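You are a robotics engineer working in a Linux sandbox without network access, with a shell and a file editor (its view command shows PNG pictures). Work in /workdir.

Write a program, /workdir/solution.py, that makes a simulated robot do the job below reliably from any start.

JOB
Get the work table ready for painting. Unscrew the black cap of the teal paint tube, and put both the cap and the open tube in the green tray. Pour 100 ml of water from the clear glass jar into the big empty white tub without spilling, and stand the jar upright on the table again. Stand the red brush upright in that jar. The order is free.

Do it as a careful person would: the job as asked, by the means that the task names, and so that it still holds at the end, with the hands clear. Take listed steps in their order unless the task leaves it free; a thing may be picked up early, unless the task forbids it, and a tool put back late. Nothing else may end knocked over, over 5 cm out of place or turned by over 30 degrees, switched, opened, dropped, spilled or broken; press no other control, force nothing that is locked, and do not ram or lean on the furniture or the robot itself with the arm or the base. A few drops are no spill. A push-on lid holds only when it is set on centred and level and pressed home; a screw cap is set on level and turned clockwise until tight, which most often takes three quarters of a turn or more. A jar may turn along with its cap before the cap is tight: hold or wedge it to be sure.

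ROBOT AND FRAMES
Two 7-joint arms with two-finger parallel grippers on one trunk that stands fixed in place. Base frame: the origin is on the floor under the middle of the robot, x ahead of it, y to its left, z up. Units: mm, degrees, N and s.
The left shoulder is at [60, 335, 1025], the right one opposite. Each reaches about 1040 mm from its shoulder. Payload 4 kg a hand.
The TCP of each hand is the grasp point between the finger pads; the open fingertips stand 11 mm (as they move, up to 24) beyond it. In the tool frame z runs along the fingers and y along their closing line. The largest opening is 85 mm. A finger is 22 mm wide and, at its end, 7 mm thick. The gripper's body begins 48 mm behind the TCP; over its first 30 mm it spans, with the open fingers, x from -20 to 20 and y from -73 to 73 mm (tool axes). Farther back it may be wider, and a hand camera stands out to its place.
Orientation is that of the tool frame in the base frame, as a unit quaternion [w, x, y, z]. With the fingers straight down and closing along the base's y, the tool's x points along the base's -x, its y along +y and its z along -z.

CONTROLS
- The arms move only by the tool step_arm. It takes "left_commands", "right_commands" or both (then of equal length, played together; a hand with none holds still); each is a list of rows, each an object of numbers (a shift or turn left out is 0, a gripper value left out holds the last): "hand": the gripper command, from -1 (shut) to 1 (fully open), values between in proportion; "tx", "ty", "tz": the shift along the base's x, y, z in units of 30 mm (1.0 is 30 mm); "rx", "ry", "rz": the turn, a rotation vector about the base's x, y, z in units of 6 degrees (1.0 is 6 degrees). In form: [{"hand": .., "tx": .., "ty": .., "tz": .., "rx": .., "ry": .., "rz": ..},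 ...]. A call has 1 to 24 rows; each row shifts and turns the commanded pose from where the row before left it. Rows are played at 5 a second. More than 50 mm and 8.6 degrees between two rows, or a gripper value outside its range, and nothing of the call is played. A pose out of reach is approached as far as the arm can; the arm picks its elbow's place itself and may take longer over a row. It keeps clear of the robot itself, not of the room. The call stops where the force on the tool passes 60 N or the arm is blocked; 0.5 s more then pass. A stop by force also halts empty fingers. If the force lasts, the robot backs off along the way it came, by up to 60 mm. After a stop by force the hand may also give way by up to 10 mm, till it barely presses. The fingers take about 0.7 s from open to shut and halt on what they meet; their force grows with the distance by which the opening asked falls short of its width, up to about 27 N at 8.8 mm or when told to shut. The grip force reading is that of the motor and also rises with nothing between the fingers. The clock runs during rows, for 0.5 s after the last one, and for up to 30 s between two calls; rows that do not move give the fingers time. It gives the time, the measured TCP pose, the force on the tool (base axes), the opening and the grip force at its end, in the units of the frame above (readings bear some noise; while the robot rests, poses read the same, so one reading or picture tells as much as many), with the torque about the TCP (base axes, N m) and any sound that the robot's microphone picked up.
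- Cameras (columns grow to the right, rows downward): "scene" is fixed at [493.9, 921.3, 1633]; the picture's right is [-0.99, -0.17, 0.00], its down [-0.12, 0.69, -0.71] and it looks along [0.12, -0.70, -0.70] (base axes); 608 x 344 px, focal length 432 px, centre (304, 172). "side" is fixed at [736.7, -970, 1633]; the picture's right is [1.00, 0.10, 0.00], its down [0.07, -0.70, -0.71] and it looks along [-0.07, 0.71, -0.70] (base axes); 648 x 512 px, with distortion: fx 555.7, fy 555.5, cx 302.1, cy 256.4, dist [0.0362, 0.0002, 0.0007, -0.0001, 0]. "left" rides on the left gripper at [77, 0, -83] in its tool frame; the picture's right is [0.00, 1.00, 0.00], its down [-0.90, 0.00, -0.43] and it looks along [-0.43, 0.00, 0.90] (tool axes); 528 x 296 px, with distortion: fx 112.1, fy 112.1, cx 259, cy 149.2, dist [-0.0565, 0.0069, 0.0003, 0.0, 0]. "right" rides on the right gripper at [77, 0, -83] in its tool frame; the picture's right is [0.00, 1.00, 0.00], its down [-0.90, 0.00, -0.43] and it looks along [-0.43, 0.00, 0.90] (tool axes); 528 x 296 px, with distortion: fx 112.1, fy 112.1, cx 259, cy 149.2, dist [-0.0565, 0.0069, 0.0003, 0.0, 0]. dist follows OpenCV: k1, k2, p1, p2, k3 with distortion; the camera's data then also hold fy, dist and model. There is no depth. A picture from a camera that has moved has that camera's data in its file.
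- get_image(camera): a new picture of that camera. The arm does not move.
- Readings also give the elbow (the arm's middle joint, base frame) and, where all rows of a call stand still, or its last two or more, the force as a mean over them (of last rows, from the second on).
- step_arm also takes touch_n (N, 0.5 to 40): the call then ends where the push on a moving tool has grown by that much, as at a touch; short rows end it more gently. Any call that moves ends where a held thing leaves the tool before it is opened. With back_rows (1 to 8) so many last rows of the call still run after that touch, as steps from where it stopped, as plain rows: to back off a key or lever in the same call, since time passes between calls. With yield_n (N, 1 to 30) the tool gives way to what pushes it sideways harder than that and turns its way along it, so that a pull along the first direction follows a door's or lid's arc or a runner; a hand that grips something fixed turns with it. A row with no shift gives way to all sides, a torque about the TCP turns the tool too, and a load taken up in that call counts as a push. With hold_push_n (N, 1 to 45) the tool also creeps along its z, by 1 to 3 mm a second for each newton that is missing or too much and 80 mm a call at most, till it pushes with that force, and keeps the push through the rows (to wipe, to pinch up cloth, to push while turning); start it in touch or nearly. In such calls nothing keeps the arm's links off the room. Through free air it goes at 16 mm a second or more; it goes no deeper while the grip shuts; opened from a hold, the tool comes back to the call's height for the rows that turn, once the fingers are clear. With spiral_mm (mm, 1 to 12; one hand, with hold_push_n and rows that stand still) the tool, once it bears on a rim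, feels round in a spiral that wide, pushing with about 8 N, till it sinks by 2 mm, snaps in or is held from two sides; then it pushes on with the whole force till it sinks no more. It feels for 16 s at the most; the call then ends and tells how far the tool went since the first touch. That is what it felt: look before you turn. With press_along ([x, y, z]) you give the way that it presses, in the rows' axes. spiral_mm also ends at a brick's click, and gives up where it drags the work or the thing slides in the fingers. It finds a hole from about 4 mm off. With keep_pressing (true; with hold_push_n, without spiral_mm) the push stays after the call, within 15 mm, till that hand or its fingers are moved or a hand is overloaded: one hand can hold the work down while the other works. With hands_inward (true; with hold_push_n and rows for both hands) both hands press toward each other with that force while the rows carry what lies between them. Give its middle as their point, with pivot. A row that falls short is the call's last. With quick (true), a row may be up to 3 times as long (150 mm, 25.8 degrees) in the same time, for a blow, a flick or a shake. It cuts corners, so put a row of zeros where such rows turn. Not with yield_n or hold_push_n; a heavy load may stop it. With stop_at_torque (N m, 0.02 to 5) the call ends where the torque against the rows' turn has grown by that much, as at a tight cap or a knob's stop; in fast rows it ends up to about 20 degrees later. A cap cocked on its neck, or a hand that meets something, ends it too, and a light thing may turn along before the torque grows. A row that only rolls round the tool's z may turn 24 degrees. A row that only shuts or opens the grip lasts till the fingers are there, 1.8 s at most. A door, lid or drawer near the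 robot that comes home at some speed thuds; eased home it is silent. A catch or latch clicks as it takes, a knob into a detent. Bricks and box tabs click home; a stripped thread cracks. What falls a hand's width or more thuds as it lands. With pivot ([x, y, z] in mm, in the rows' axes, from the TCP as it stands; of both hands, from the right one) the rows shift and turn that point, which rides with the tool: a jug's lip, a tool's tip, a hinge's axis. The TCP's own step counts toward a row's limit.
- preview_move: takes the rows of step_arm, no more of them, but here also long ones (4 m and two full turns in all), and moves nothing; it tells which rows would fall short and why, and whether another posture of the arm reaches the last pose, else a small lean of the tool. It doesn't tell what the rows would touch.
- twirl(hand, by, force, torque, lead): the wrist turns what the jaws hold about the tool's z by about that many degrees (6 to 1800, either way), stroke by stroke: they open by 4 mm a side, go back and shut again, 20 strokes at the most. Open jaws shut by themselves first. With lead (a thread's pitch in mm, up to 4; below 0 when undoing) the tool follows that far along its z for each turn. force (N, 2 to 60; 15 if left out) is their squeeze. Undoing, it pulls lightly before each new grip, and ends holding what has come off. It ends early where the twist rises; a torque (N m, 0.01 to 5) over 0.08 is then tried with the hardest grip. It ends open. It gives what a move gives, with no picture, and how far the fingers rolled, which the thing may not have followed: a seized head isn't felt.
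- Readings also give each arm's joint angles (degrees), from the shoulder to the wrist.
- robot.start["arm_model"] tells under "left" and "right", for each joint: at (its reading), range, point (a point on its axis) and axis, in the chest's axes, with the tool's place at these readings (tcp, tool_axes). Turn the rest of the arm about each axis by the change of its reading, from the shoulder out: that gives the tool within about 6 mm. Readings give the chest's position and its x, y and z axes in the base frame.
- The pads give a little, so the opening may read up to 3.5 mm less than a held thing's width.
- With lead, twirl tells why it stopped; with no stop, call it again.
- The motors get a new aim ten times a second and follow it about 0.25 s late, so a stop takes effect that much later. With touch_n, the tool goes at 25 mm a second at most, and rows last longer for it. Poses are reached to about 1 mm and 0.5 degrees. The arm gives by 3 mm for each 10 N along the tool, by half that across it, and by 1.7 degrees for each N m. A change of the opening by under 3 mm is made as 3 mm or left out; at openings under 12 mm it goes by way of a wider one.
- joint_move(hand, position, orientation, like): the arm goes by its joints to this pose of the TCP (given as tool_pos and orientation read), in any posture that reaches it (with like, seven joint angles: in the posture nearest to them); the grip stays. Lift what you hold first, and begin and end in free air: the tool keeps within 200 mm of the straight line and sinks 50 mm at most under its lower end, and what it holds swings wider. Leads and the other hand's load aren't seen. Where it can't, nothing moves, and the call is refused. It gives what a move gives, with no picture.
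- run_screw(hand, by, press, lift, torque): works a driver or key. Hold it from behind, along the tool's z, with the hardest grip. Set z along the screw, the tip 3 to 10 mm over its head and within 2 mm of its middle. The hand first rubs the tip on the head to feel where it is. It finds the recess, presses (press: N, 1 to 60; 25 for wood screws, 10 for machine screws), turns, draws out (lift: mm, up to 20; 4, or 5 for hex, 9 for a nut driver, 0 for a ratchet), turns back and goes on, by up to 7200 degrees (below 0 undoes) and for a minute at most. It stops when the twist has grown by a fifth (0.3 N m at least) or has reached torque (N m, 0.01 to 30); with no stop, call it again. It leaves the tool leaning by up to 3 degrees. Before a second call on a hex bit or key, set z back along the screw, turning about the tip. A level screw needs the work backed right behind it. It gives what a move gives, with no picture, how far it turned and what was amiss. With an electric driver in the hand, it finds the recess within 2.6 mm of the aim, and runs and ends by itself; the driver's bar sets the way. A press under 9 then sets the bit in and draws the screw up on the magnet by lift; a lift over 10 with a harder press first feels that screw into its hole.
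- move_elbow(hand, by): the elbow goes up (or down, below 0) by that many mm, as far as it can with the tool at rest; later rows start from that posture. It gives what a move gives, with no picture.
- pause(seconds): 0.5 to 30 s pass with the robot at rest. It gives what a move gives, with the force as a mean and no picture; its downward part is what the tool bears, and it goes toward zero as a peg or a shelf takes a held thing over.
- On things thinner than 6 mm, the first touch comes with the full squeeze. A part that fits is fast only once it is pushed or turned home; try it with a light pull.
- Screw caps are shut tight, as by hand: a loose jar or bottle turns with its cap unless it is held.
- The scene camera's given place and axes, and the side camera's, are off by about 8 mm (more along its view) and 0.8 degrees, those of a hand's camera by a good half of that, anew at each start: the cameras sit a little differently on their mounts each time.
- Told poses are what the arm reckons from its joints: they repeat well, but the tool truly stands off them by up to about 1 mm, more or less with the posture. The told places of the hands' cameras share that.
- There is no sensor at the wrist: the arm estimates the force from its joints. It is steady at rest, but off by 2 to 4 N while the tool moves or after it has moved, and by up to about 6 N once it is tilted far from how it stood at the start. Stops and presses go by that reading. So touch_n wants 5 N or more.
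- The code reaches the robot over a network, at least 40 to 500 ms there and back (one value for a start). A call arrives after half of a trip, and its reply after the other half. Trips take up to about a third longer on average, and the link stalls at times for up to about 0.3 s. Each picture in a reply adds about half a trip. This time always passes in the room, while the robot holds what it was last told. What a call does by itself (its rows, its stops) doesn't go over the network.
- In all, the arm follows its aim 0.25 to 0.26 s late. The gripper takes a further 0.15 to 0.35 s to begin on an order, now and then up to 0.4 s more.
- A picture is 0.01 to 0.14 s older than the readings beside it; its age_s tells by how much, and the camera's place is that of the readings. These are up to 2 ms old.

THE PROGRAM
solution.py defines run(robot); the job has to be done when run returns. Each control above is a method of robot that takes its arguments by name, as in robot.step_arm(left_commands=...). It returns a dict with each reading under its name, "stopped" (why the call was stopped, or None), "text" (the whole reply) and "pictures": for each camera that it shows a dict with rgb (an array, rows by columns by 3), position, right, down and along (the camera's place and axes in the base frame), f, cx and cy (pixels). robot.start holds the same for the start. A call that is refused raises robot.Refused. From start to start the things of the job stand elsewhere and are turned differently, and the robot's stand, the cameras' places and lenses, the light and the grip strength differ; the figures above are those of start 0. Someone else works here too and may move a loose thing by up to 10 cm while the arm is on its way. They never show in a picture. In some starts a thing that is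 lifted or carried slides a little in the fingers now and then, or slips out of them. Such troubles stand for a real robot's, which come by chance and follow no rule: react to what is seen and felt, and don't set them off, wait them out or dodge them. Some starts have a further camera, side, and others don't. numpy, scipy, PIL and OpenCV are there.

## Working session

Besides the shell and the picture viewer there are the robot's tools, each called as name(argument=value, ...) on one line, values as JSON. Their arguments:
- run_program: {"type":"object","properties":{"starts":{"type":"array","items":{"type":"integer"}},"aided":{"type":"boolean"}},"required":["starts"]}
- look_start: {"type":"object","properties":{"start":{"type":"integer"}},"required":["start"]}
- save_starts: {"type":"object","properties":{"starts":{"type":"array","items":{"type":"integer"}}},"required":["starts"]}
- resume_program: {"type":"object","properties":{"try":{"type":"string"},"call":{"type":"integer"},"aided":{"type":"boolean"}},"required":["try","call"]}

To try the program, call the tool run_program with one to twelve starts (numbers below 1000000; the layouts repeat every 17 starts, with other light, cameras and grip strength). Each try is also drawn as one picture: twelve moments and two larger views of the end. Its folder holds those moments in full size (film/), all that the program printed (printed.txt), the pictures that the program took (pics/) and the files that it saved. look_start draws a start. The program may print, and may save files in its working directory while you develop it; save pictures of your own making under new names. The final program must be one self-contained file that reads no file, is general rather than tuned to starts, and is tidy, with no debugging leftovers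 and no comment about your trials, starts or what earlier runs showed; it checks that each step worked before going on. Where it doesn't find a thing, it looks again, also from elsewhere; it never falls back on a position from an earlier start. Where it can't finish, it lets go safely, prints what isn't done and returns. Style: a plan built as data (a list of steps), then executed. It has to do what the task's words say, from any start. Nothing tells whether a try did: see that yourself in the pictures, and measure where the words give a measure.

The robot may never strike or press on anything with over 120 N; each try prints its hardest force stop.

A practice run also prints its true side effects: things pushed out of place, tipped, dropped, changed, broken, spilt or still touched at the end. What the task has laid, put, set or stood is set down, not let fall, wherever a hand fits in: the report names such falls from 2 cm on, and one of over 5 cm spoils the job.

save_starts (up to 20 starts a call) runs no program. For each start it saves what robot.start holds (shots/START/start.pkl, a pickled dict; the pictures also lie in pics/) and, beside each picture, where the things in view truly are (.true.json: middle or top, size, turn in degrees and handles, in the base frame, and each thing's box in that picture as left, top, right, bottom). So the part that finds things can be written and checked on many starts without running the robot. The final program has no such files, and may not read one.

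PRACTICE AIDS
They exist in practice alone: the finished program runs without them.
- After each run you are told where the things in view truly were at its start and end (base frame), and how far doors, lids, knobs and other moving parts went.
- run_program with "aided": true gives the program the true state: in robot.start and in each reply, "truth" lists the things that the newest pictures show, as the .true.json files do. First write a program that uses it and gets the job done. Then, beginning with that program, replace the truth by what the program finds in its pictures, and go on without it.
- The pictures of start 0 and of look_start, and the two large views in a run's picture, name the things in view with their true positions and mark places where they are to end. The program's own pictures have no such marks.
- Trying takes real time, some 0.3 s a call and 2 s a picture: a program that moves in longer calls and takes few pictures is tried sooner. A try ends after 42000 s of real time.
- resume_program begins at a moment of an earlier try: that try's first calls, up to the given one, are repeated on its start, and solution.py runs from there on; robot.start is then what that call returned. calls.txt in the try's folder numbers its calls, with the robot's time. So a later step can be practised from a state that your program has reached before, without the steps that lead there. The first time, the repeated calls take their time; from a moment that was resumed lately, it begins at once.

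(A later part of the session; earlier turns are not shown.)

```bash
cd /workdir && sed -n 1,350p src/g_job.py
```

```text
# ---------------------------------------------------------------- the job

THINGS = ("tray", "tub", "brush", "jar", "tube", "cap")

# Places to look from, as (TCP, heading, tilt) of the left hand; the right hand's are their mirror images.
FIRST_LOOKS = [((580, 190, 1010), -140, 0), ((520, 230, 1000), -85, 50), ((500, 180, 1000), -40, 20), ((540, 170, 1000), 15, 25)]
FURTHER_LOOKS = [((560, 340, 1060), 5, 15), ((620, 190, 1030), -55, 20), ((470, 190, 1010), -10, 15)]
OUT_OF_THE_WAY = ((480, 520, 1050), -20, 25)
BESIDE_TUB = Pose(np.array([380.0, 620.0, 1120.0]), attitude(-60, 40))

# Joint angles near which an arm has room for what follows.
FIRST_POSTURE = [18.0, 33.0, 6.0, 68.0, -4.0, 79.0, 128.0]
ELBOW_UP = [20.0, 25.0, 0.0, 100.0, 0.0, 50.0, 0.0]
BESIDE_TUB_POSTURE = [-50.0, 30.0, 20.0, 70.0, -40.0, 110.0, 130.0]
SIDEWAYS_POSTURE = [10.0, 40.0, 0.0, 125.0, 60.0, -70.0, 0.0]

# For each thing: the opening to come with, the opening to ask for, and the readings that mean it is held.
Grip = namedtuple("Grip", "wide shut least most")
GRIPS = {"tube": Grip(66, 25, 30, 47), "cap": Grip(56, 13, 17, 45), "jar": Grip(85, 0, 72, 83), "brush": Grip(40, 0, 2, 16)}

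# What a hand holds: its name, how it sits in the tool's axes, and the pose in which it was taken.
Load = namedtuple("Load", "name held taken")


def vantage(hand, place, heading, tilt):
    return Pose(np.multiply(place, [1.0, SIDES[hand], 1.0]), attitude(SIDES[hand] * heading, tilt))


class Job:
    """What is known of the table and what the hands hold, and the steps that change it."""

    def __init__(self, robot):
        self.arms = Arms(robot)
        self.things, self.loads, self.pots, self.overview = {}, {}, [], []
        self.capped, self.stowed = True, set()
        self.full, self.water, self.jar_home = None, np.median(WATER_HEIGHTS), None

    # ------------------------------------------------------------ looking

    def find(self, name, views, known=None):
        tray = self.things.get("tray")
        return {"tray": lambda: find_tray(views, known),
                "tub": lambda: find_tub(views, known),
                "jar": lambda: self.seek_jar(views, known),
                "tube": lambda: find_tube(views, known, tray, self.capped),
                "brush": lambda: find_brush(views, known, self.things.get("jar")),
                "cap": lambda: find_cap(views, known, tray, self.obstacles("cap", "tray"))}[name]()

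    def seek_jar(self, views, known):
        """Till the water has been gauged it may stand at any height, and the brush marks its pot, not the jar."""
        others = self.obstacles("jar", "tube", "cap", *(["brush"] if self.full else []))
        jars = [find_jar(views, known, water, others) for water in ([self.water] if self.full else WATER_HEIGHTS)]
        return best_of((jar, jar.quality) for jar in jars if jar)[0]

    def thing(self, name):
        if name not in self.things:
            raise Setback(f"the {name} has not been found")
        return self.things[name]

    def look(self, *cameras):
        return [self.arms.look(camera) for camera in cameras]

    def refind(self, name, views):
        """Finds a thing near where it was; tells how far it is from there."""
        before = self.thing(name)
        now = self.find(name, views, before)
        if now is None:
            raise Setback(f"the {name} is not to be seen where it was")
        self.things[name] = now
        return float(apart(now.place, before.place))

    def look_round(self, hands, places):
        views = []
        for place in places:
            self.arms.move(**{hand: [vantage(hand, *place)] for hand in hands})
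            views += self.look(*hands)
        return views

    def take_stock(self, views):
        """Finds all that is not in a hand; tells what is missing."""
        names = [name for name in THINGS if not self.holder(name) and not (name == "cap" and self.capped)]
        self.overview = views
        for name in names:
            known = self.things.pop(name, None)
            near, anywhere = known and self.find(name, views, known), self.find(name, views)
            if near or anywhere:
                self.things[name] = near if near and not (anywhere and anywhere.quality > near.quality + 0.05) else anywhere
        return [name for name in names if name not in self.things]

    def survey(self):
        for hand in HANDS:
            self.arms.swing(hand, vantage(hand, *FIRST_LOOKS[0]).raised(50), FIRST_POSTURE)
        views = self.look_round(HANDS, FIRST_LOOKS)
        self.arms.cameras, agreeing = calibrate(views)
        if self.take_stock(views) or agreeing < 400:
            views += self.look_round(HANDS, FURTHER_LOOKS)
            self.arms.cameras, agreeing = calibrate(views)
            self.take_stock(views)
        jar = self.things.get("jar")
        self.pots = [pot for pot in find_pots(views) if not jar or apart(pot, jar.place) > JAR_RADIUS + 20]

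    def obstacles(self, *ignored):
        """What stands on the table, as upright cylinders (x, y, radius, top)."""
        seen = {name: thing for name, thing in self.things.items() if name not in ignored and not self.holder(name)}
        parts = [(*pot, POT_RADIUS, POT_TOP) for pot in self.pots]
        for name, (place, axis, *_) in seen.items():
            if name == "tray":
                parts += [(*p[:2], 7, TRAY_RIM) for p in tray_rim(place, heading_of(axis), 6, 1.0, 45)]
            elif name == "tube":
                parts += [(*(place + s * axis)[:2], 25, place[2] + 24) for s in range(-60, 76, 15)]
            elif name == "brush":
                parts += [(*(place - 150 * axis)[:2], 62, TABLE + 105), (*(place - 50 * axis)[:2], 20, place[2])]
            else:
                radius, top = {"tub": (TUB_RADIUS, TUB_TOP), "jar": (JAR_RADIUS, TABLE + JAR_HEIGHT),
                               "cap": (22, place[2] + CAP_RADIUS)}[name]
                parts.append((*place[:2], radius, top))
        return np.reshape(parts, (-1, 4))

    # ------------------------------------------------------------ holding

    def holder(self, name):
        return next((hand for hand, load in self.loads.items() if load.name == name), None)

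    def holds(self, hand):
        grip = GRIPS[self.loads[hand].name]
        return grip.least < self.arms.opening(hand) < grip.most

    def carried(self, hand):
        """Where the thing in a hand is; raises if it is gone."""
        if not self.holds(hand):
            raise Setback(f"the {self.loads[hand].name} is not in the {hand} hand")
        return self.arms.pose(hand).carrying(self.loads[hand].held)

    def note(self, hand, name, thing):
        """Remembers how a thing sits in a hand."""
        pose = self.arms.pose(hand)
        self.loads[hand] = Load(name, pose.own(thing), self.loads[hand].taken if hand in self.loads else pose)
        self.stowed.discard(name)

    def pinch(self, hand, name, point, headings, tilts, shifts=(0,)):
        """The pose in which to take a lying thing from above, across one of some headings; the first tilt is liked best."""
        parts, grip, now = self.obstacles(name), GRIPS[name], self.arms.pose(hand)
        floor = floor_under(self.things.get("tray"), point)

        def options():
            for heading, tilt, lean, shift in product(headings, tilts, (0, -12, 12), shifts):
                pose = Pose(point + shift * level(heading), turn(level(heading), lean) @ attitude(heading, tilt))
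                lowest = min(hand_points(pose, opening)[:, 2].min() for opening in (grip.wide, grip.least))
                pose = pose.backed(max(floor + 0.5 - lowest, 0) / -pose.axes[2, 2])
                low_enough = hand_points(pose, grip.least)[:, 2].min() < point[2] - 3
                if low_enough and reaches(hand, pose) and reaches(hand, pose.backed(120)):
                    sweep = np.concatenate([hand_points(pose, opening) for opening in np.linspace(grip.least, grip.wide, 4)])
                    room = clearance(sweep, parts)
                    awkward = 0.1 * abs(tilt - tilts[0]) + 0.3 * abs(lean) + 0.3 * abs(shift) + 0.03 * abs(wrap(heading - 15))
                    if room > -2:
                        yield min(room, 12) - awkward - 0.03 * pose.turned_from(now), pose
        return choose(options(), f"take the {name}")

    def close_in(self, hand, name, grasp_for, stages, watchers=()):
        """Nears a thing by stages (back, up), finding it anew at each; returns the pose to grasp it in.

        Where the thing has moved or the hand has to turn, it begins again from above.
        The cap's shine misleads in a single picture, so the earlier ones of it count too."""
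        earlier, pose = self.overview if name == "cap" else [], grasp_for(self.thing(name))
        for _ in range(4):
            for number, (back, up) in enumerate(stages):
                stage = pose.backed(back).raised(up)
                way = [] if number else [self.arms.pose(hand).above(960), stage.above(960)]
                self.arms.move(**{hand: [*way, stage]}, openings={hand: GRIPS[name].wide})
                moved = self.refind(name, earlier + self.look(hand, *watchers)) > 12
                pose = grasp_for(self.things[name])
                if moved or pose.turned_from(stage) > 22:
                    print(f"The {name} {'has moved' if moved else 'needs another grasp'}.")
                    break
            else:
                return pose
        raise Setback(f"the {name} does not stay in one place")

    def grasp(self, hand, name, pose):
        if self.arms.feel(hand, pose, 10) > 5:
            raise Setback(f"the {hand} hand met something on its way to the {name}")
        self.arms.grip(hand, GRIPS[name].shut)
        self.note(hand, name, self.things[name])
        self.carried(hand)

    def pick_up(self, name, grasp_for):
        """The right hand takes a thing that lies on the table or in the tray."""
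        pose = self.close_in("right", name, grasp_for, [(120, 0), (50, 0)])
        self.grasp("right", name, pose)
        self.arms.move(right=[hovering(pose)], speed=35)
        self.arms.unwind("right")

    def set_down(self, hand, pose):
        """Lowers a load till it stands; an early touch counts only when it is felt again."""
        self.carried(hand)
        if self.arms.pose(hand).place[2] > pose.place[2] + 2 * GAP:
            self.arms.feel(hand, pose.raised(GAP), 7)
        for _ in range(4):
            before = self.arms.pose(hand).place[2]
            self.arms.feel(hand, pose.raised(-1.5 * GAP), 7, 2.5)
            if self.arms.pose(hand).place[2] < pose.place[2] + 6 or self.arms.pose(hand).place[2] > before - 2:
                break
        self.things[self.loads[hand].name] = self.carried(hand)

    def open_fingers(self, hand):
        self.arms.grip(hand, min(self.arms.opening(hand) + 22, 85))
        self.loads.pop(hand, None)

    def lift_clear(self, hand):
        pose, name = self.arms.pose(hand), self.loads[hand].name if hand in self.loads else None
        if name is None:
            self.open_fingers(hand)
        if name == "jar":
            upright = pose_for(self.loads[hand].held, 0, UP, pose.axes).axes
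            path = [pose.raised(20), Pose(pose.above(1000).raised(20).place, upright)]
        elif name in (None, "cap"):
            path = [pose.backed(60), pose.backed(60).above(1030)]
        else:
            path = [pose.above(1120 if name == "brush" else 1030)]
        self.arms.play(eased({hand: [pose, *path]}, 25.0, 5.0, 3))
        if self.arms.pose(hand).place[2] < 1000:
            self.arms.move(**{hand: [pose.above(1030)]}, speed=25)

    def take_note_of_losses(self):
        self.arms.call("pause", seconds=1.0)
        for hand in [hand for hand in self.loads if not self.holds(hand)]:
            lost = self.loads.pop(hand)
            print(f"The {lost.name} is out of the {hand} hand.")
            self.things[lost.name] = self.arms.pose(hand).carrying(lost.held)
            self.open_fingers(hand)

    def regroup(self):
        """After a setback: lifts the hands clear and looks over the table again, from other places."""
        self.take_note_of_losses()
        for hand in HANDS:
            self.lift_clear(hand)
        lookers = [hand for hand in HANDS if hand not in self.loads or self.loads[hand].name in ("tube", "cap")]
        for hand in sorted(HANDS, key=lambda hand: -abs(self.arms.pose(hand).place[1] - SHOULDERS[hand][1])):
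            pose, first = self.arms.pose(hand), vantage(hand, *FURTHER_LOOKS[0])
            if hand in lookers:
                if hand in self.loads:
                    self.arms.unwind(hand)
                self.arms.swing(hand, first, ELBOW_UP)
            else:
                self.arms.move(**{hand: [Pose(at(first.place, pose.place[2]), pose.axes)]}, speed=25, ease=3)
        self.take_stock(self.look_round(lookers, FURTHER_LOOKS))

    def put_back(self, hand):
        """Sets a load down where it was taken; the cap goes to a free part of the table."""
        load, way = self.loads[hand], UP
        if load.name == "cap":
            spots = Plan((520, -200), (660, 160), 20).points(TABLE).reshape(-1, 3)
            berth = choose(self.cap_berths(hand, spots), "set the cap on the table")
        elif load.name == "jar":
            berth = self.jar_berth()
        else:
            berth = load.taken
            way = berth.carrying(load.held).axis if load.name == "brush" else UP
        over = berth.shifted(150 * way)
        start = self.arms.pose(hand).above(over.place[2])
        self.arms.move(**{hand: [start, over.above(start.place[2]), over, berth.shifted(SLIDE * way)]}, speed=25, ease=3)
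        self.set_down(hand, berth)
        self.open_fingers(hand)
        self.arms.move(**{hand: [berth.backed(60), berth.backed(100).raised(50)]}, speed=35)

    def let_go_safely(self):
        """Sets down what the hands still hold, and lifts them clear."""
        for hand in HANDS:
            try:
                self.take_note_of_losses()
                self.lift_clear(hand)
                if hand in self.loads:
                    self.put_back(hand)
                self.arms.swing(hand, vantage(hand, *OUT_OF_THE_WAY), ELBOW_UP)
            except Setback as setback:
                print(f"While clearing the {hand} hand: {setback}.")

    # ------------------------------------------------------------ tube and cap

    def tube_grasp(self, tube):
        return self.pinch("right", "tube", tube.place + TUBE_HOLD * tube.axis, [heading_of(tube.axis)], (25, 10, 0, -10, -25))

    def take_tube(self):
        if not self.holder("tube"):
            self.pick_up("tube", self.tube_grasp)

    def see_held_tube(self):
        tube = find_held_tube(self.look(*HANDS), self.carried("right"), self.arms.pose("right").axes[:, 1])
        if tube is None:
            raise Setback("the tube is not to be seen in the hand")
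        self.note("right", "tube", tube)
        return tube

    def unscrew_cap(self):
        """The right hand holds the tube out to the left hand, which twirls the cap off."""
        def at_cap(tube):
            axes = turn(tube.axis, 90) @ attitude(heading_of(-tube.axis), angle(tube.axis, UP))
            return Pose(tube.place + (CAP_SEAT + CAP_LENGTH) * tube.axis, axes)

        if not self.capped:
            return
        self.take_tube()
        held = self.loads["right"].held
        show = pose_for(held, np.array([560.0, -110.0, 910.0]), level(90, 25), attitude(90, 45))
        waiting = at_cap(show.carrying(held)).backed(110).raised(30)
        self.arms.move(right=[self.arms.pose("right").above(920), show], left=[waiting], openings={"left": 56})
        self.arms.move(left=[at_cap(self.see_held_tube()).backed(40)])
        if self.arms.feel("left", at_cap(self.see_held_tube()), 10) > 5:
            raise Setback("the left hand met something on its way to the cap")
        self.carried("right")
        wrist = self.arms.posture("left")[6]
        for _ in range(3):
            reply = self.arms.call("twirl", hand="left", by=-720, lead=-3, force=25, torque=1.0)
            self.carried("right")
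            if "come off" in reply["text"]:
                break
        else:
            raise Setback("the cap did not come off")
        self.capped, pose = False, self.arms.pose("left")
        self.note("left", "cap", Thing(pose.backed(-CAP_LENGTH / 2).place, pose.axes[:, 2]))
        self.arms.move(left=[pose.backed(80)], speed=25)
        self.carried("left")
        self.arms.roll("left", wrist)
        self.carried("left")
        self.carried("right")

    def tray_spots(self):
        tray = self.thing("tray")
        return tray_rim(at(tray.place, TRAY_FLOOR), heading_of(tray.axis), 52)

    def tube_berth(self):
        """The right hand's pose that lays the tube well inside the tray and leaves room for the cap."""
        tray, held, spots = self.thing("tray"), self.loads["right"].held, self.tray_spots()
        cap = self.things["cap"].place if self.in_tray("cap") else spots[apart(spots, SHOULDERS["left"]).argmin()]

        def options():
            for spot in Plan(tray.place[:2] - 90, tray.place[:2] + 91, 15).points(TRAY_FLOOR + 14).reshape(-1, 3):
                for heading in range(-90, 151, 15):
                    body = line(spot - TUBE_TAIL * level(heading), spot + TUBE_TAIL * level(heading), 5)
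                    margin = inside(tray, body).min()
                    if margin > 38:
                        pose = pose_for(held, spot, level(heading, 5), attitude(heading, 25))
                        if reaches("right", pose) and reaches("right", hovering(pose)):
                            yield 2 * min(margin, 65) + min(apart(body, cap).min(), 120) - 0.1 * abs(heading - 30), pose
        return choose(options(), "lay the tube in the tray")

    def cap_berths(self, hand, spots):
        """The poses, with their merits, in which a hand can set the cap down at one of some spots."""
```

```bash
cd /workdir && sed -n 351,700p src/g_job.py
```

```text
        held, parts, others = self.loads[hand].held, self.obstacles(), self.obstacles("tray")
        for spot in spots:
            for tilt in (0, 15, 30, 40, 50, 55):
                axes = attitude(heading_of(spot - SHOULDERS[hand]), tilt)
                upright = min(abs((axes @ held.axis)[2]), 1)
                height = CAP_LENGTH / 2 * upright + CAP_RADIUS * np.sqrt(1 - upright ** 2)
                pose = Pose(spot + height * UP - axes @ held.place, axes)
                room = min(clearance(hand_points(pose, 60), parts), clearance(spot[None], parts) - 25)
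                if reaches(hand, pose) and reaches(hand, hovering(pose)) and room > 0:
                    yield min(room, 12) + min(clearance(spot[None], others), 60) / 2 - height - 0.1 * tilt, pose

    def put_in_tray(self, hand, berth_for, cameras):
        """Carries a load over the tray, which is found anew there, and sets it down."""
        name = self.loads[hand].name
        for _ in range(4):
            berth = berth_for()
            self.arms.move(**{hand: [self.arms.pose(hand).above(900), hovering(berth)]})
            self.carried(hand)
            if self.refind("tray", self.look(*cameras)) < 15:
                break
            print("The tray has moved.")
        else:
            raise Setback("the tray does not stay in one place")
        self.arms.move(**{hand: [berth.raised(60), berth.raised(GAP)]}, speed=30)
        self.set_down(hand, berth)
        self.open_fingers(hand)
        self.stowed.add(name)
        self.arms.move(**{hand: [berth.raised(20).backed(20), hovering(berth).backed(20)]}, speed=35)
        self.refind(name, self.look(*cameras))
        if not self.in_tray(name):
            raise Setback(f"the {name} is not inside the tray")

    def in_tray(self, name):
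        """Whether a thing has been set down in the tray and was last seen there."""
        if name not in self.stowed or name not in self.things:
            return False
        thing = self.things[name]
        ends = thing.place + np.outer([-1, 1], thing.axis) * (TUBE_TAIL if name == "tube" else 0)
        return inside(self.thing("tray"), ends).min() > 12

    def stow_tube(self):
        if not self.in_tray("tube"):
            self.take_tube()
            self.put_in_tray("right", self.tube_berth, ["right"])

    def cap_grasp(self, cap):
        """A lying cap is taken across or by its ends, and where room is short a little off its middle."""
        headings = range(-75, 106, 15) if cap.axis[2] > 0.5 else heading_of(cap.axis) + np.arange(0, 360, 90)
        return self.pinch("right", "cap", cap.place, headings, (0, 20, -20, 40, -40), (0, -6, 6))

    def stow_cap(self):
        """The left hand puts the cap in the tray, or where that is too far, on the table for the right hand."""
        if self.in_tray("cap"):
            return
        if self.holder("cap") == "left":
            self.make_way("right")
            if not any(self.cap_berths("left", self.tray_spots())):
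                self.put_back("left")
                self.overview = self.look(*HANDS)
                self.refind("cap", self.overview)
        if not self.holder("cap"):
            self.make_way("left")
            self.pick_up("cap", self.cap_grasp)
        hand = self.holder("cap")
        self.put_in_tray(hand, lambda: choose(self.cap_berths(hand, self.tray_spots()), "put the cap in the tray"), HANDS)

    def make_way(self, hand):
        self.arms.move(**{hand: [self.arms.pose(hand).backed(50).above(1000), vantage(hand, *OUT_OF_THE_WAY)]})

    # ------------------------------------------------------------ jar and water

    def poured(self):
        return (self.full - self.water) * ML_PER_MM if self.full else 0.0

    def jar_grasp(self, jar):
        liked, parts = np.interp(jar.place[0], [400, 640], [85, 52]), self.obstacles("jar")

        def options():
            for heading in liked + np.arange(-40, 41, 5):
                pose = Pose(jar.place + JAR_HOLD * UP - 5 * level(heading), attitude(heading, JAR_TILT))
                folded = np.linalg.norm(pose.backed(410).place - SHOULDERS["right"]) < 270
                if reaches("right", pose) and not folded:
                    room = min(clearance(hand_points(pose.backed(back), 85), parts) for back in (0, 60))
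                    yield min(room, 10) - 0.1 * abs(heading - liked), pose
        return choose(options(), "take the jar")

    def take_jar(self):
        self.arms.move(right=[self.arms.pose("right").above(1000)])
        self.arms.swing("right", self.jar_grasp(self.thing("jar")).backed(110).raised(186), SIDEWAYS_POSTURE)
        pose = self.close_in("right", "jar", self.jar_grasp, [(90, 50 + GAUGE_RISE), (62, GAUGE_RISE)])
        self.gauge(pose, (30, 0))
        if self.jar_home is None:
            self.jar_home = self.things["jar"].place
        self.grasp("right", "jar", pose)

    def gauge(self, pose, backs):
        """Reads the water's height from two places, with the open fingers round the standing jar."""
        views = []
        for back in backs:
            if self.arms.feel("right", pose.backed(back).raised(GAUGE_RISE), 10) > 5:
                raise Setback("the right hand met something beside the jar")
            views += self.look("right")
        jar = gauge_jar(views, self.things["jar"], self.water)
        if jar is None:
            raise Setback("the water is not to be seen in the jar")
        self.things["jar"], self.water, self.full = jar, jar.water, self.full or jar.water

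    def watch_tub(self):
        """The left hand stands clear of the right arm's way, with its camera on the tub."""
        if apart(self.arms.pose("left").place, BESIDE_TUB.place) > 20:
            self.make_way("left")
            self.arms.swing("left", BESIDE_TUB, BESIDE_TUB_POSTURE)

    def pour(self):
        self.watch_tub()
        for _ in range(5):
            if not self.holder("jar"):
                self.take_jar()
            if self.poured() > WANTED - SHORTFALL:
                return
            ready = pouring_pose(self.loads["right"].held, self.thing("tub"), 0).raised(SLIDE)
            self.arms.move(right=[self.arms.pose("right").above(ready.place[2]), ready], speed=42, spin=6, ease=4)
            self.see_held_jar()
            if np.linalg.norm(self.loads["right"].held.place) > JAR_HOLD + 20:
                print("The jar has slid down in the fingers.")
                self.put_back("right")
            elif self.refind("tub", self.look("left")) > 12:
                print("The tub has moved.")
            else:
                return self.tip(pouring_tilts(self.water, WANTED - self.poured()))
        raise Setback("the jar and the tub do not stay in place")

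    def see_held_jar(self):
        jar = find_held_jar(self.look("right"), self.carried("right"), self.water)
        if jar is None:
            raise Setback("the jar is not to be seen in the hand")
        if np.linalg.norm(jar.place - self.carried("right").place) > 12:
            self.note("right", "jar", jar)

    def tip(self, track):
        held, tub = self.loads["right"].held, self.things["tub"]
        self.arms.move(right=[pouring_pose(held, tub, tilt) for tilt in (track[0] / 2, track[0])], spin=6, ease=3)
        self.carried("right")
        self.water -= outflow(self.water, track) / ML_PER_MM
        stopped = self.arms.play({"right": [self.arms.pose("right")] + [pouring_pose(held, tub, tilt) for tilt in track[1:]]})
        if stopped:
            raise Setback(f"the pour was stopped ({stopped})")

    def jar_berth(self):
        """Where the jar first stood, or a little farther from the table's edge where there is room."""
        load, parts = self.loads["right"], self.obstacles()

        def options():
            for shift in (0, 12, 24, 36):
                spot = self.jar_home + [shift, 0, 0]
                pose = pose_for(load.held, spot, UP, load.taken.axes)
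                room = min(clearance(spot[None], parts) - JAR_RADIUS - 20, clearance(hand_points(pose, 85), parts))
                yield min(room, 10) + 0.1 * shift, pose
        return choose(options(), "set the jar down")

    def stand_jar(self):
        """Stands the jar on the table and reads how much it has given."""
        if not self.holder("jar"):
            return
        self.watch_tub()
        berth, over = self.jar_berth(), pouring_pose(self.loads["right"].held, self.thing("tub"), 0).raised(SLIDE - 16)
        self.arms.move(right=[over, berth.above(over.place[2]), berth.raised(SLIDE)], speed=45, spin=6, ease=4)
        self.set_down("right", berth)
        self.open_fingers("right")
        self.gauge(berth, (0, 30))
        print(f"The jar has given {self.poured():.0f} ml.")

    def top_up(self):
        for _ in range(2):
            if self.poured() < WANTED - SHORTFALL:
                self.pour()
            self.stand_jar()
        if abs(self.poured() - WANTED) > SHORTFALL:
            raise Setback(f"the tub has got {self.poured():.0f} ml")

    # ------------------------------------------------------------ brush

    def brush_stands_in_jar(self):
        brush, jar = self.things.get("brush"), self.things.get("jar")
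        return (brush and jar and not self.holder("brush") and brush.axis[2] > 0.7
                and apart(brush.place - BRUSH_LENGTH / 2 * brush.axis, jar.place) < JAR_RADIUS + 15)

    def standing_grasps(self, brush, headings, lift):
        """The poses, with their merits, in which the left hand can take a standing brush and lift it."""
        parts = self.obstacles("brush")
        for heading, tilt in product(headings, range(10, 81, 10)):
            axes = attitude(heading, tilt)
            side = unit(axes[:, 1] - (axes[:, 1] @ brush.axis) * brush.axis)
            pose = Pose(brush.place - BRUSH_HOLD * brush.axis, aligning(axes[:, 1], side) @ axes)
            room = min(clearance(hand_points(pose.backed(back), GRIPS["brush"].wide), parts) for back in (0, 50))
            slant, bank = angle(pose.axes[:, 2], -brush.axis), angle(axes[:, 1], side)
            in_reach = reaches("left", pose.shifted(lift * brush.axis)) and reaches("left", pose.backed(50))
            if in_reach and room > 5 and slant > 30 and bank < 20:
                yield -abs(slant - 55) - abs(heading - headings[0]) / 2, pose

    def brush_grasp(self, brush):
        if brush.axis[2] < 0.7:
            return self.pinch("left", "brush", brush.place - BRUSH_HOLD * brush.axis, [heading_of(brush.axis)], (-25, -10, 0))
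        return choose(self.standing_grasps(brush, [heading_of(brush.place - SHOULDERS["left"]) - 8], 135), "take the brush")

    def way_to_watch(self):
        """The right hand's way to where its camera sees both the jar and the brush."""
        y = min(self.thing("jar").place[1], 120) - 215
        return [self.arms.pose("right").above(900), Pose(np.array([590.0, y, 960.0]), attitude(75, JAR_TILT))]

    def brush_pose(self, foot, heading, axis=UP):
        """The left hand's pose with the brush's foot at a place."""
        return pose_for(self.loads["left"].held, foot + BRUSH_LENGTH * axis, axis, attitude(heading, 48))

    def brush_heading(self, foot, liked):
        """The heading nearest to a liked one with which the left hand can lower the brush to a place."""
        def options():
            for heading in range(-115, 36, 15):
                pose = self.brush_pose(foot, heading)
                if reaches("left", pose) and reaches("left", pose.raised(90)):
                    room = min(clearance(hand_points(pose.backed(back), 40), self.obstacles("jar")) for back in (0, 120))
                    yield 10 * min(room, 10) - abs(heading - liked), heading
        return choose(options(), "hold the brush upright")

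    def take_brush(self):
        brush = self.thing("brush")
        stage = self.brush_grasp(brush).backed(110).raised(30)
        if brush.axis[2] > 0.7:
            self.arms.move(left=[stage.above(1060)], right=self.way_to_watch())
        else:
            self.arms.move(right=self.way_to_watch())
            self.arms.swing("left", stage.above(1000), ELBOW_UP)
        pose = self.close_in("left", "brush", self.brush_grasp, [(110, 30), (40, 0)], ["right"])
        self.grasp("left", "brush", pose)
        axis = self.things["brush"].axis
        self.arms.move(left=[pose.shifted(135 * axis) if axis[2] > 0.7 else pose.above(1050)], speed=40)

    def see_held_brush(self):
        """Holds the brush upright before the right hand's camera, which sees the jar as well."""
        jar = self.thing("jar")
        foot = np.array([max(jar.place[0], 580), min(jar.place[1], 120), TUB_TOP + 30])
        if self.carried("left").axis[2] > 0.7:
            self.arms.move(left=[self.brush_pose(foot, self.brush_heading(foot, -25))])
        else:
            self.arms.unwind("left")
            self.arms.swing("left", self.brush_pose(foot, self.brush_heading(foot, BRUSH_HEADING)), SIDEWAYS_POSTURE)
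        views = self.look("right")
        brush = find_held_brush(views, self.carried("left"), self.arms.pose("left").axes[:, 1])
        if brush is None:
            raise Setback("the brush is not to be seen in the hand")
        self.note("left", "brush", brush)
        if self.refind("jar", views) < 12:
            self.things["jar"] = jar

    def lower_brush(self, lifts, liked):
        """Sets the brush on the jar's floor near the wall, to lean on the rim over the same flat side as before."""
        middle, before = self.thing("jar").place + JAR_FLOOR * UP, self.things["brush"].axis
        heading = self.brush_heading(middle, liked)
        flat_side = (before[2] * before - UP) @ self.loads["left"].taken.axes
        towards = heading_of(self.brush_pose(middle, heading).axes @ flat_side)
        berth = self.brush_pose(middle + 20 * level(towards), heading, level(towards, 85))
        way = [self.brush_pose(middle + lift * UP, heading) for lift in lifts]
        self.arms.move(left=[*way, berth.raised(SLIDE if lifts else GAP)], speed=40)
        self.set_down("left", berth)
        self.open_fingers("left")
        self.arms.move(left=[berth.backed(50), berth.backed(120).raised(20)], speed=35)
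        views = self.look(*HANDS)
        self.arms.move(left=[self.arms.pose("left").shifted([np.copysign(110, 555 - middle[0]), 0, 0])])
        self.refind("brush", views + self.look("left"))
        if not self.brush_stands_in_jar():
            raise Setback("the brush does not stand in the jar")
        print(f"The brush leans in the jar by {angle(self.things['brush'].axis, UP):.0f} degrees.")

    def stand_brush(self):
        if self.holder("brush") or self.brush_stands_in_jar():
            self.arms.move(right=self.way_to_watch())
        else:
            self.take_brush()
        if self.holder("brush"):
            self.see_held_brush()
            self.lower_brush((180, 90), BRUSH_HEADING)

    def straighten_brush(self):
        """A brush whose foot has slid across the jar's floor is taken as it leans and set up again."""
        for _ in range(2):
            grasps = list(self.standing_grasps(self.things["brush"], BRUSH_HEADING + np.array([0, -25, 25]), 0))
            if angle(self.things["brush"].axis, UP) < 24 or not grasps:
                return
            pose = choose(grasps, "take the brush")
            self.arms.move(left=[pose.backed(50).above(1000), pose.backed(50)], openings={"left": GRIPS["brush"].wide})
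            self.grasp("left", "brush", pose)
            self.arms.move(left=[pose.raised(GAP)])
            self.lower_brush((), heading_of(pose.axes[:, 2]))


# ---------------------------------------------------------------- the plan

Step = namedtuple("Step", "title action needs attempts", defaults=(None, 4))
PLAN = [
    Step("look over the table", Job.survey),
    Step("unscrew the cap", Job.unscrew_cap),
    Step("put the open tube in the tray", Job.stow_tube, needs=Job.unscrew_cap),
    Step("put the cap in the tray", Job.stow_cap, needs=Job.unscrew_cap),
    Step("pour the water", Job.pour),
    Step("stand the jar on the table", Job.stand_jar, needs=Job.pour),
    Step("make sure of the 100 ml", Job.top_up, needs=Job.stand_jar, attempts=1),
    Step("stand the brush in the jar", Job.stand_brush),
    Step("straighten the brush", Job.straighten_brush, needs=Job.stand_brush, attempts=1),
]


def carry_out(job, step):
    """Tries a step, after each setback from a new look at the table; tells whether it was done."""
    for attempt in range(step.attempts):
        try:
            if attempt:
                job.regroup()
            step.action(job)
            return True
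        except Setback as setback:
            print(f"Setback in '{step.title}': {setback}.")
    job.let_go_safely()
    return False


def run(robot):
    job, undone = Job(robot), []
    for step in PLAN:
        if any(step.needs is other.action for other in undone) or not carry_out(job, step):
            undone.append(step)
    print("Not done: " + "; ".join(step.title for step in undone) + "." if undone else "The job is done.")
```

```bash
cd /workdir && cat src/a_geom.py src/e_arms.py src/f_pour.py
```

```text
"""Gets the work table ready for painting: opens the teal tube, pours 100 ml, stands the brush in the jar."""
from collections import namedtuple
from itertools import product

import cv2
import numpy as np
from scipy.optimize import brentq, least_squares
from scipy.spatial.transform import Rotation, Slerp

UP = np.array([0.0, 0.0, 1.0])
HANDS, SIDES = ("left", "right"), {"left": 1, "right": -1}

# Sizes and heights in mm.
TABLE = 740.0
TRAY_LENGTH, TRAY_WIDTH, TRAY_FLOOR, TRAY_RIM = 300.0, 250.0, TABLE + 7, TABLE + 35
TUB_RADIUS, TUB_OPENING, TUB_TOP = 88.0, 65.0, TABLE + 158
JAR_RADIUS, JAR_BORE, JAR_HEIGHT, JAR_FLOOR = 39.5, 37.0, 100.0, 4.0
TUBE_TAIL, TUBE_SHOULDER, TUBE_RADIUS = 75.0, 52.0, 19.3
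CAP_SEAT, CAP_LENGTH, CAP_RADIUS = 63.0, 24.5, 18.5
BRUSH_LENGTH, POT_RADIUS, POT_TOP = 216.0, 38.5, TABLE + 55

# The heights over the table near which the water in the jar is looked for.
WATER_HEIGHTS = 45.0, 62.0, 79.0

# How the things are held: from the tube's middle, from the brush's upper end, and over the jar's foot.
TUBE_HOLD, BRUSH_HOLD, JAR_HOLD = 43.0, 55.0, 42.0
JAR_TILT, BRUSH_HEADING = 70.0, -70.0

# How far over its hold on the jar the hand stands to read the water's height.
GAUGE_RISE = 16.0

# The last part of a way down, which is felt for, and the room kept under a load that may slide in the fingers.
GAP, SLIDE = 12.0, 65.0

Thing = namedtuple("Thing", "place axis quality water", defaults=(1.0, None))


class Setback(Exception):
    """A check has failed; the step may be tried again."""


class Pose(namedtuple("Pose", "place axes")):
    """Where a hand's TCP is, and its tool axes as columns."""

    def shifted(self, by):
        return Pose(self.place + by, self.axes)

    def raised(self, by):
        return self.shifted(by * UP)

    def backed(self, by):
        return self.shifted(-by * self.axes[:, 2])

    def above(self, z):
        return self.raised(max(z - self.place[2], 0))

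    def turned_from(self, other):
        return float(np.linalg.norm(np.degrees(cv2.Rodrigues(self.axes @ other.axes.T)[0])))

    def own(self, thing):
        """A thing as told in the tool's axes."""
        return thing._replace(place=(thing.place - self.place) @ self.axes, axis=thing.axis @ self.axes)

    def carrying(self, thing):
        """Where a thing is that is told in the tool's axes."""
        return thing._replace(place=self.place + self.axes @ thing.place, axis=self.axes @ thing.axis)


def unit(v):
    v = np.asarray(v, float)
    return v / np.linalg.norm(v, axis=-1, keepdims=True)


def turn(axis, degrees):
    return cv2.Rodrigues(unit(axis) * np.radians(degrees))[0]


def level(heading, rising=0.0):
    """The unit vector that points along a heading, and upwards by rising degrees."""
    a, b = np.broadcast_arrays(np.radians(heading), np.radians(rising))
    return np.stack([np.cos(a) * np.cos(b), np.sin(a) * np.cos(b), np.sin(b)], -1)


def heading_of(v):
    return float(np.degrees(np.arctan2(v[1], v[0])))


def wrap(degrees):
    return (degrees + 180.0) % 360.0 - 180.0


def at(xy, z):
    xy = np.asarray(xy, float)[..., :2]
    return np.concatenate([xy, np.broadcast_to(z, xy.shape[:-1])[..., None]], -1)


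def apart(a, b):
    """The distance as seen from above."""
    return np.linalg.norm(np.asarray(a)[..., :2] - np.asarray(b)[..., :2], axis=-1)


def soft(x, zero, one):
    return np.clip((x - zero) / (one - zero), 0, 1)


def attitude(heading, tilt):
    """Tool axes: fingers swung up from straight down by tilt towards heading, the camera on that side."""
    return turn(UP, heading) @ turn([0, 1, 0], -tilt) @ np.diag([1.0, -1.0, -1.0])


def ring(centre, radius, count=48):
    return centre[..., None, :] + radius * level(np.arange(count) * 360.0 / count)


def angle(a, b):
    return float(np.degrees(np.arccos(np.clip(a @ b, -1, 1))))


def aligning(a, b):
    """The smallest turn that takes one unit vector to another."""
    return turn(np.cross(a, b) + 1e-12, angle(a, b))


def pose_for(held, place, axis, axes):
    """The pose, as near to axes as can be, that brings a held thing to a place and axis."""
    axes = aligning(axes @ held.axis, axis) @ axes
    return Pose(place - axes @ held.place, axes)


def clearance(points, obstacles):
    """The least distance from points to upright cylinders (x, y, radius, top)."""
    aside = apart(points[:, None], obstacles) - obstacles[:, 2]
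    return np.maximum(aside, points[:, 2:] - obstacles[:, 3]).min(initial=np.inf)


def inside(tray, points):
    """How far points lie inside the tray's rim."""
    offset = at(points, TABLE) - tray.place
    return np.minimum(TRAY_LENGTH / 2 - np.abs(offset @ tray.axis), TRAY_WIDTH / 2 - np.abs(offset @ np.cross(UP, tray.axis)))


def floor_under(tray, place):
    return TRAY_FLOOR if tray and inside(tray, place) > 0 else TABLE


# ---------------------------------------------------------------- moving

def eased(paths, speed, spin, ease):
    """Row by row, the poses along each hand's path; the hands keep time and start and stop gently."""
    tracks = {}
    for hand, path in paths.items():
        places = np.array([pose.place for pose in path])
        turns = Rotation.from_matrix([pose.axes for pose in path])
        efforts = np.maximum(np.linalg.norm(np.diff(places, axis=0), axis=1) / speed,
                             np.degrees((turns[1:] * turns[:-1].inv()).magnitude()) / spin)
        tracks[hand] = np.r_[0, np.cumsum(efforts + 1e-3)], places, turns
    count = int(np.ceil(max(times[-1] for times, _, _ in tracks.values())))
    shares = np.clip(np.arange(1 - ease, count + ease) / count, 0, 1)

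    def smooth(values):
        return np.convolve(values, np.ones(ease) / ease, "valid")

    poses = {}
    for hand, (times, places, turns) in tracks.items():
        track = np.stack([smooth(np.interp(shares * times[-1], times, column)) for column in places.T], -1)
        axes = Slerp(times, turns)(np.clip(smooth(shares), 0, 1) * times[-1]).as_matrix()
        poses[hand] = [Pose(*pair) for pair in zip(track, axes)]
    return poses


def row(start, end):
    spin = np.degrees(Rotation.from_matrix(end.axes @ start.axes.T).as_rotvec())
    return dict(zip(("tx", "ty", "tz", "rx", "ry", "rz"), map(float, np.r_[(end.place - start.place) / 30, spin / 6])))


class Arms:
    """The robot's controls, with its latest readings."""

    def __init__(self, robot):
        self.robot, self.readings = robot, dict(robot.start)
        self.cameras = {hand: Camera() for hand in HANDS}

    def call(self, control, **arguments):
        try:
            reply = getattr(self.robot, control)(**arguments)
        except self.robot.Refused as refusal:
            raise Setback(f"{control} was refused: {refusal}") from None
        self.readings.update(reply)
        return reply

    def pose(self, hand):
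        axes = Rotation.from_quat(np.roll(self.readings[hand + "_orientation"], -1)).as_matrix()
        return Pose(np.array(self.readings[hand + "_tool_pos"], float), axes)

    def way_to(self, hand, goal):
        return float(np.linalg.norm(self.pose(hand).place - goal.place))

    def opening(self, hand):
        return self.readings[hand + "_gripper_width"]

    def posture(self, hand):
        return [float(a) for a in self.readings[hand + "_joint angles"]]

    def look(self, hand):
        picture = self.call("get_image", camera=hand)["pictures"][hand]
        return View(hand, picture, self.cameras[hand], self.opening(hand))

    def grip(self, hand, opening):
        self.call("step_arm", **{hand + "_commands": [{"hand": opening / 42.5 - 1}]})

    def play(self, poses, openings=None, **options):
        """Goes through poses, one a row; tells why it was stopped, if it was."""
        rows = {hand: [row(*pair) for pair in zip(track, track[1:])] for hand, track in poses.items()}
        for hand, opening in (openings or {}).items():
            rows[hand][0]["hand"] = opening / 42.5 - 1
        for first in range(0, max(map(len, rows.values())), 24):
            commands = {hand + "_commands": part[first:first + 24] for hand, part in rows.items()}
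            stopped = self.call("step_arm", **commands, **options)["stopped"]
            if stopped:
                return stopped
        return None

    def move(self, speed=48.0, spin=8.0, ease=2, openings=None, **paths):
        """Moves one hand or both through free air."""
        stopped = self.play(eased({hand: [self.pose(hand), *path] for hand, path in paths.items()}, speed, spin, ease),
                            openings)
        for hand, path in paths.items():
            if self.way_to(hand, path[-1]) > 8 and not stopped:
                stopped = self.play(eased({hand: [self.pose(hand), path[-1]]}, speed, spin, ease))
            if self.way_to(hand, path[-1]) > 8 or "left the tool" in (stopped or ""):
                raise Setback(f"the {hand} hand fell short ({stopped})")

    def feel(self, hand, goal, force, speed=5.0):
        """Moves slowly till the hand gets there or touches something; tells how far off it ended."""
        self.play(eased({hand: [self.pose(hand), goal]}, speed, 2.0, 1), touch_n=force)
        return self.way_to(hand, goal)

    def roll(self, hand, wrist):
        """Rolls a hand about its fingers till the last joint stands at an angle."""
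        pose, by = self.pose(hand), SIDES[hand] * (wrist - self.posture(hand)[6])
        self.move(**{hand: [Pose(pose.place, pose.axes @ turn(UP, by * k / 4)) for k in (1, 2, 3, 4)]}, spin=16)

    def unwind(self, hand):
        """Brings a last joint that stands near its limit back to the middle, high over the table."""
        if abs(self.posture(hand)[6]) > 120:
            self.move(**{hand: [self.pose(hand).raised(40), Pose(SHOULDERS[hand] + [480, 0, 30], self.pose(hand).axes)]})
            self.roll(hand, 0)

    def swing(self, hand, goal, posture):
        """Goes to a pose by the joints, to end in a posture that leaves room for what follows."""
        orientation = np.roll(Rotation.from_matrix(goal.axes).as_quat(), 1)
        self.call("joint_move", hand=hand, position=goal.place.tolist(), orientation=orientation.tolist(), like=posture)
        if self.way_to(hand, goal) > 10:
            raise Setback(f"the {hand} arm did not get to its posture")


# ---------------------------------------------------------------- room and reach

SHOULDERS = {"left": np.array([60.0, 335.0, 1025.0]), "right": np.array([60.0, -335.0, 1025.0])}
UPPER_ARM, FOREARM, WRIST = 420.0, 310.0, 310.0


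def reaches(hand, pose):
    """Whether an arm gets to a pose without being stretched, folded or bent too far at the wrist."""
    line_to_wrist = pose.backed(WRIST).place - SHOULDERS[hand]
    span = np.linalg.norm(line_to_wrist)
    if not 270 < span < UPPER_ARM + FOREARM - 12:
        return False
    play = np.degrees(np.arccos((span ** 2 + FOREARM ** 2 - UPPER_ARM ** 2) / (2 * span * FOREARM)))
    return angle(line_to_wrist / span, pose.axes[:, 2]) < 108 + 0.5 * play


def hovering(pose):
    """Where a hand stops to look before it sets something down."""
    return pose.raised(120).backed(20)


def hand_points(pose, opening):
    """Points on the outside of the gripper and its camera."""
    half = opening / 2
    tip = np.sqrt(57 ** 2 - (half - 5) ** 2) - 32
    sections = (11, half + 8, tip), (11, half + 10, -10), (14, half + 22, -30), (20, half + 31, -48), (20, half + 31, -78)
    fingers = [(a * x, b * y, z) for (x, y, z), a, b in product(sections, (-1, 0, 1), (-1, -0.5, 0.5, 1))
               if z < -40 or abs(b) == 1]
    body = [ring(z * UP, 43, 12) for z in (-85, -120, -160, -200, -250)]
    camera = list(product((62, 92), (-22, 22), (-68, -98)))
    return pose.place + np.concatenate([fingers, *body, camera]) @ pose.axes.T


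def choose(options, what):
    """The best of (merit, option)."""
    options = list(options)
    if not options:
        raise Setback(f"no way to {what} is in reach")
    return max(options, key=lambda option: option[0])[1]


# ---------------------------------------------------------------- pouring

WANTED, SHORTFALL = 100.0, 10.0
ML_PER_MM = np.pi * JAR_BORE ** 2 / 1000

# The lip's discharge coefficient, gravity in mm/s^2, and the seconds that a row lasts.
DISCHARGE, GRAVITY, ROW_TIME = 0.72, 9810.0, 0.2


def tilts(first, last):
    """The jar's tilt row by row: from just short of spilling on to last, a rest, and briskly back."""
    steps = np.r_[first, np.linspace(first, last, 8), np.full(7, last), last - 8.0 * np.arange(1, 7), last - 48.0]
    return np.convolve(np.maximum(steps, 0), [0.5, 0.5], "valid")


def outflow(water, track):
    """The millilitres that run over the lip, as over a weir, while the jar follows a track of tilts."""
    depth = JAR_HEIGHT - JAR_FLOOR
    x = (np.arange(40) + 0.5) / 20 * JAR_BORE
    strips = 2 * np.sqrt(x * (2 * JAR_BORE - x)) * JAR_BORE / 20 / 1000
    heads = np.linspace(0, 30, 16)
    left = start = (water - JAR_FLOOR) * ML_PER_MM
    for tilt in np.radians(np.interp(np.arange(0, len(track) - 1, 0.25), np.arange(len(track)), track)) + 1e-3:
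        holds = np.clip(depth + heads[:, None] / np.cos(tilt) - x * np.tan(tilt), 0, depth) @ strips
        head = np.interp(left, holds + 1e-6 * heads, heads)
        left -= ROW_TIME / 4 * DISCHARGE * np.pi / 2 * np.sqrt(GRAVITY * JAR_BORE / np.sin(tilt)) * head ** 2 / 1000
    return start - left


def pouring_tilts(water, millilitres):
    """The track of tilts that pours so much from a jar whose water stands so high."""
    first = np.degrees(np.arctan((JAR_HEIGHT - water) / JAR_BORE)) - 10
    try:
        return tilts(first, brentq(lambda last: outflow(water, tilts(first, last)) - millilitres, first, 88, xtol=0.05))
    except ValueError:
        raise Setback("the jar holds too little water") from None


def pouring_pose(held, tub, tilt):
    """The right hand's pose with the jar tilted so far and its lip low over the tub's mouth."""
    heading = heading_of(tub.place - SHOULDERS["right"])
    way = level(heading + 90)
    upright = pose_for(held, np.zeros(3), UP, attitude(heading, JAR_TILT))
    tipped = turn(np.cross(UP, way), tilt)
    lip = at(tub.place + 8 * way, TUB_TOP + JAR_HEIGHT * np.cos(np.radians(tilt)) + 16)
    pose = Pose(lip + tipped @ (upright.place - JAR_HEIGHT * UP - JAR_RADIUS * way), tipped @ upright.axes)
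    return pose.raised(max(TUB_TOP + 12 - hand_points(pose, 2 * JAR_RADIUS)[:, 2].min(), 0))
```

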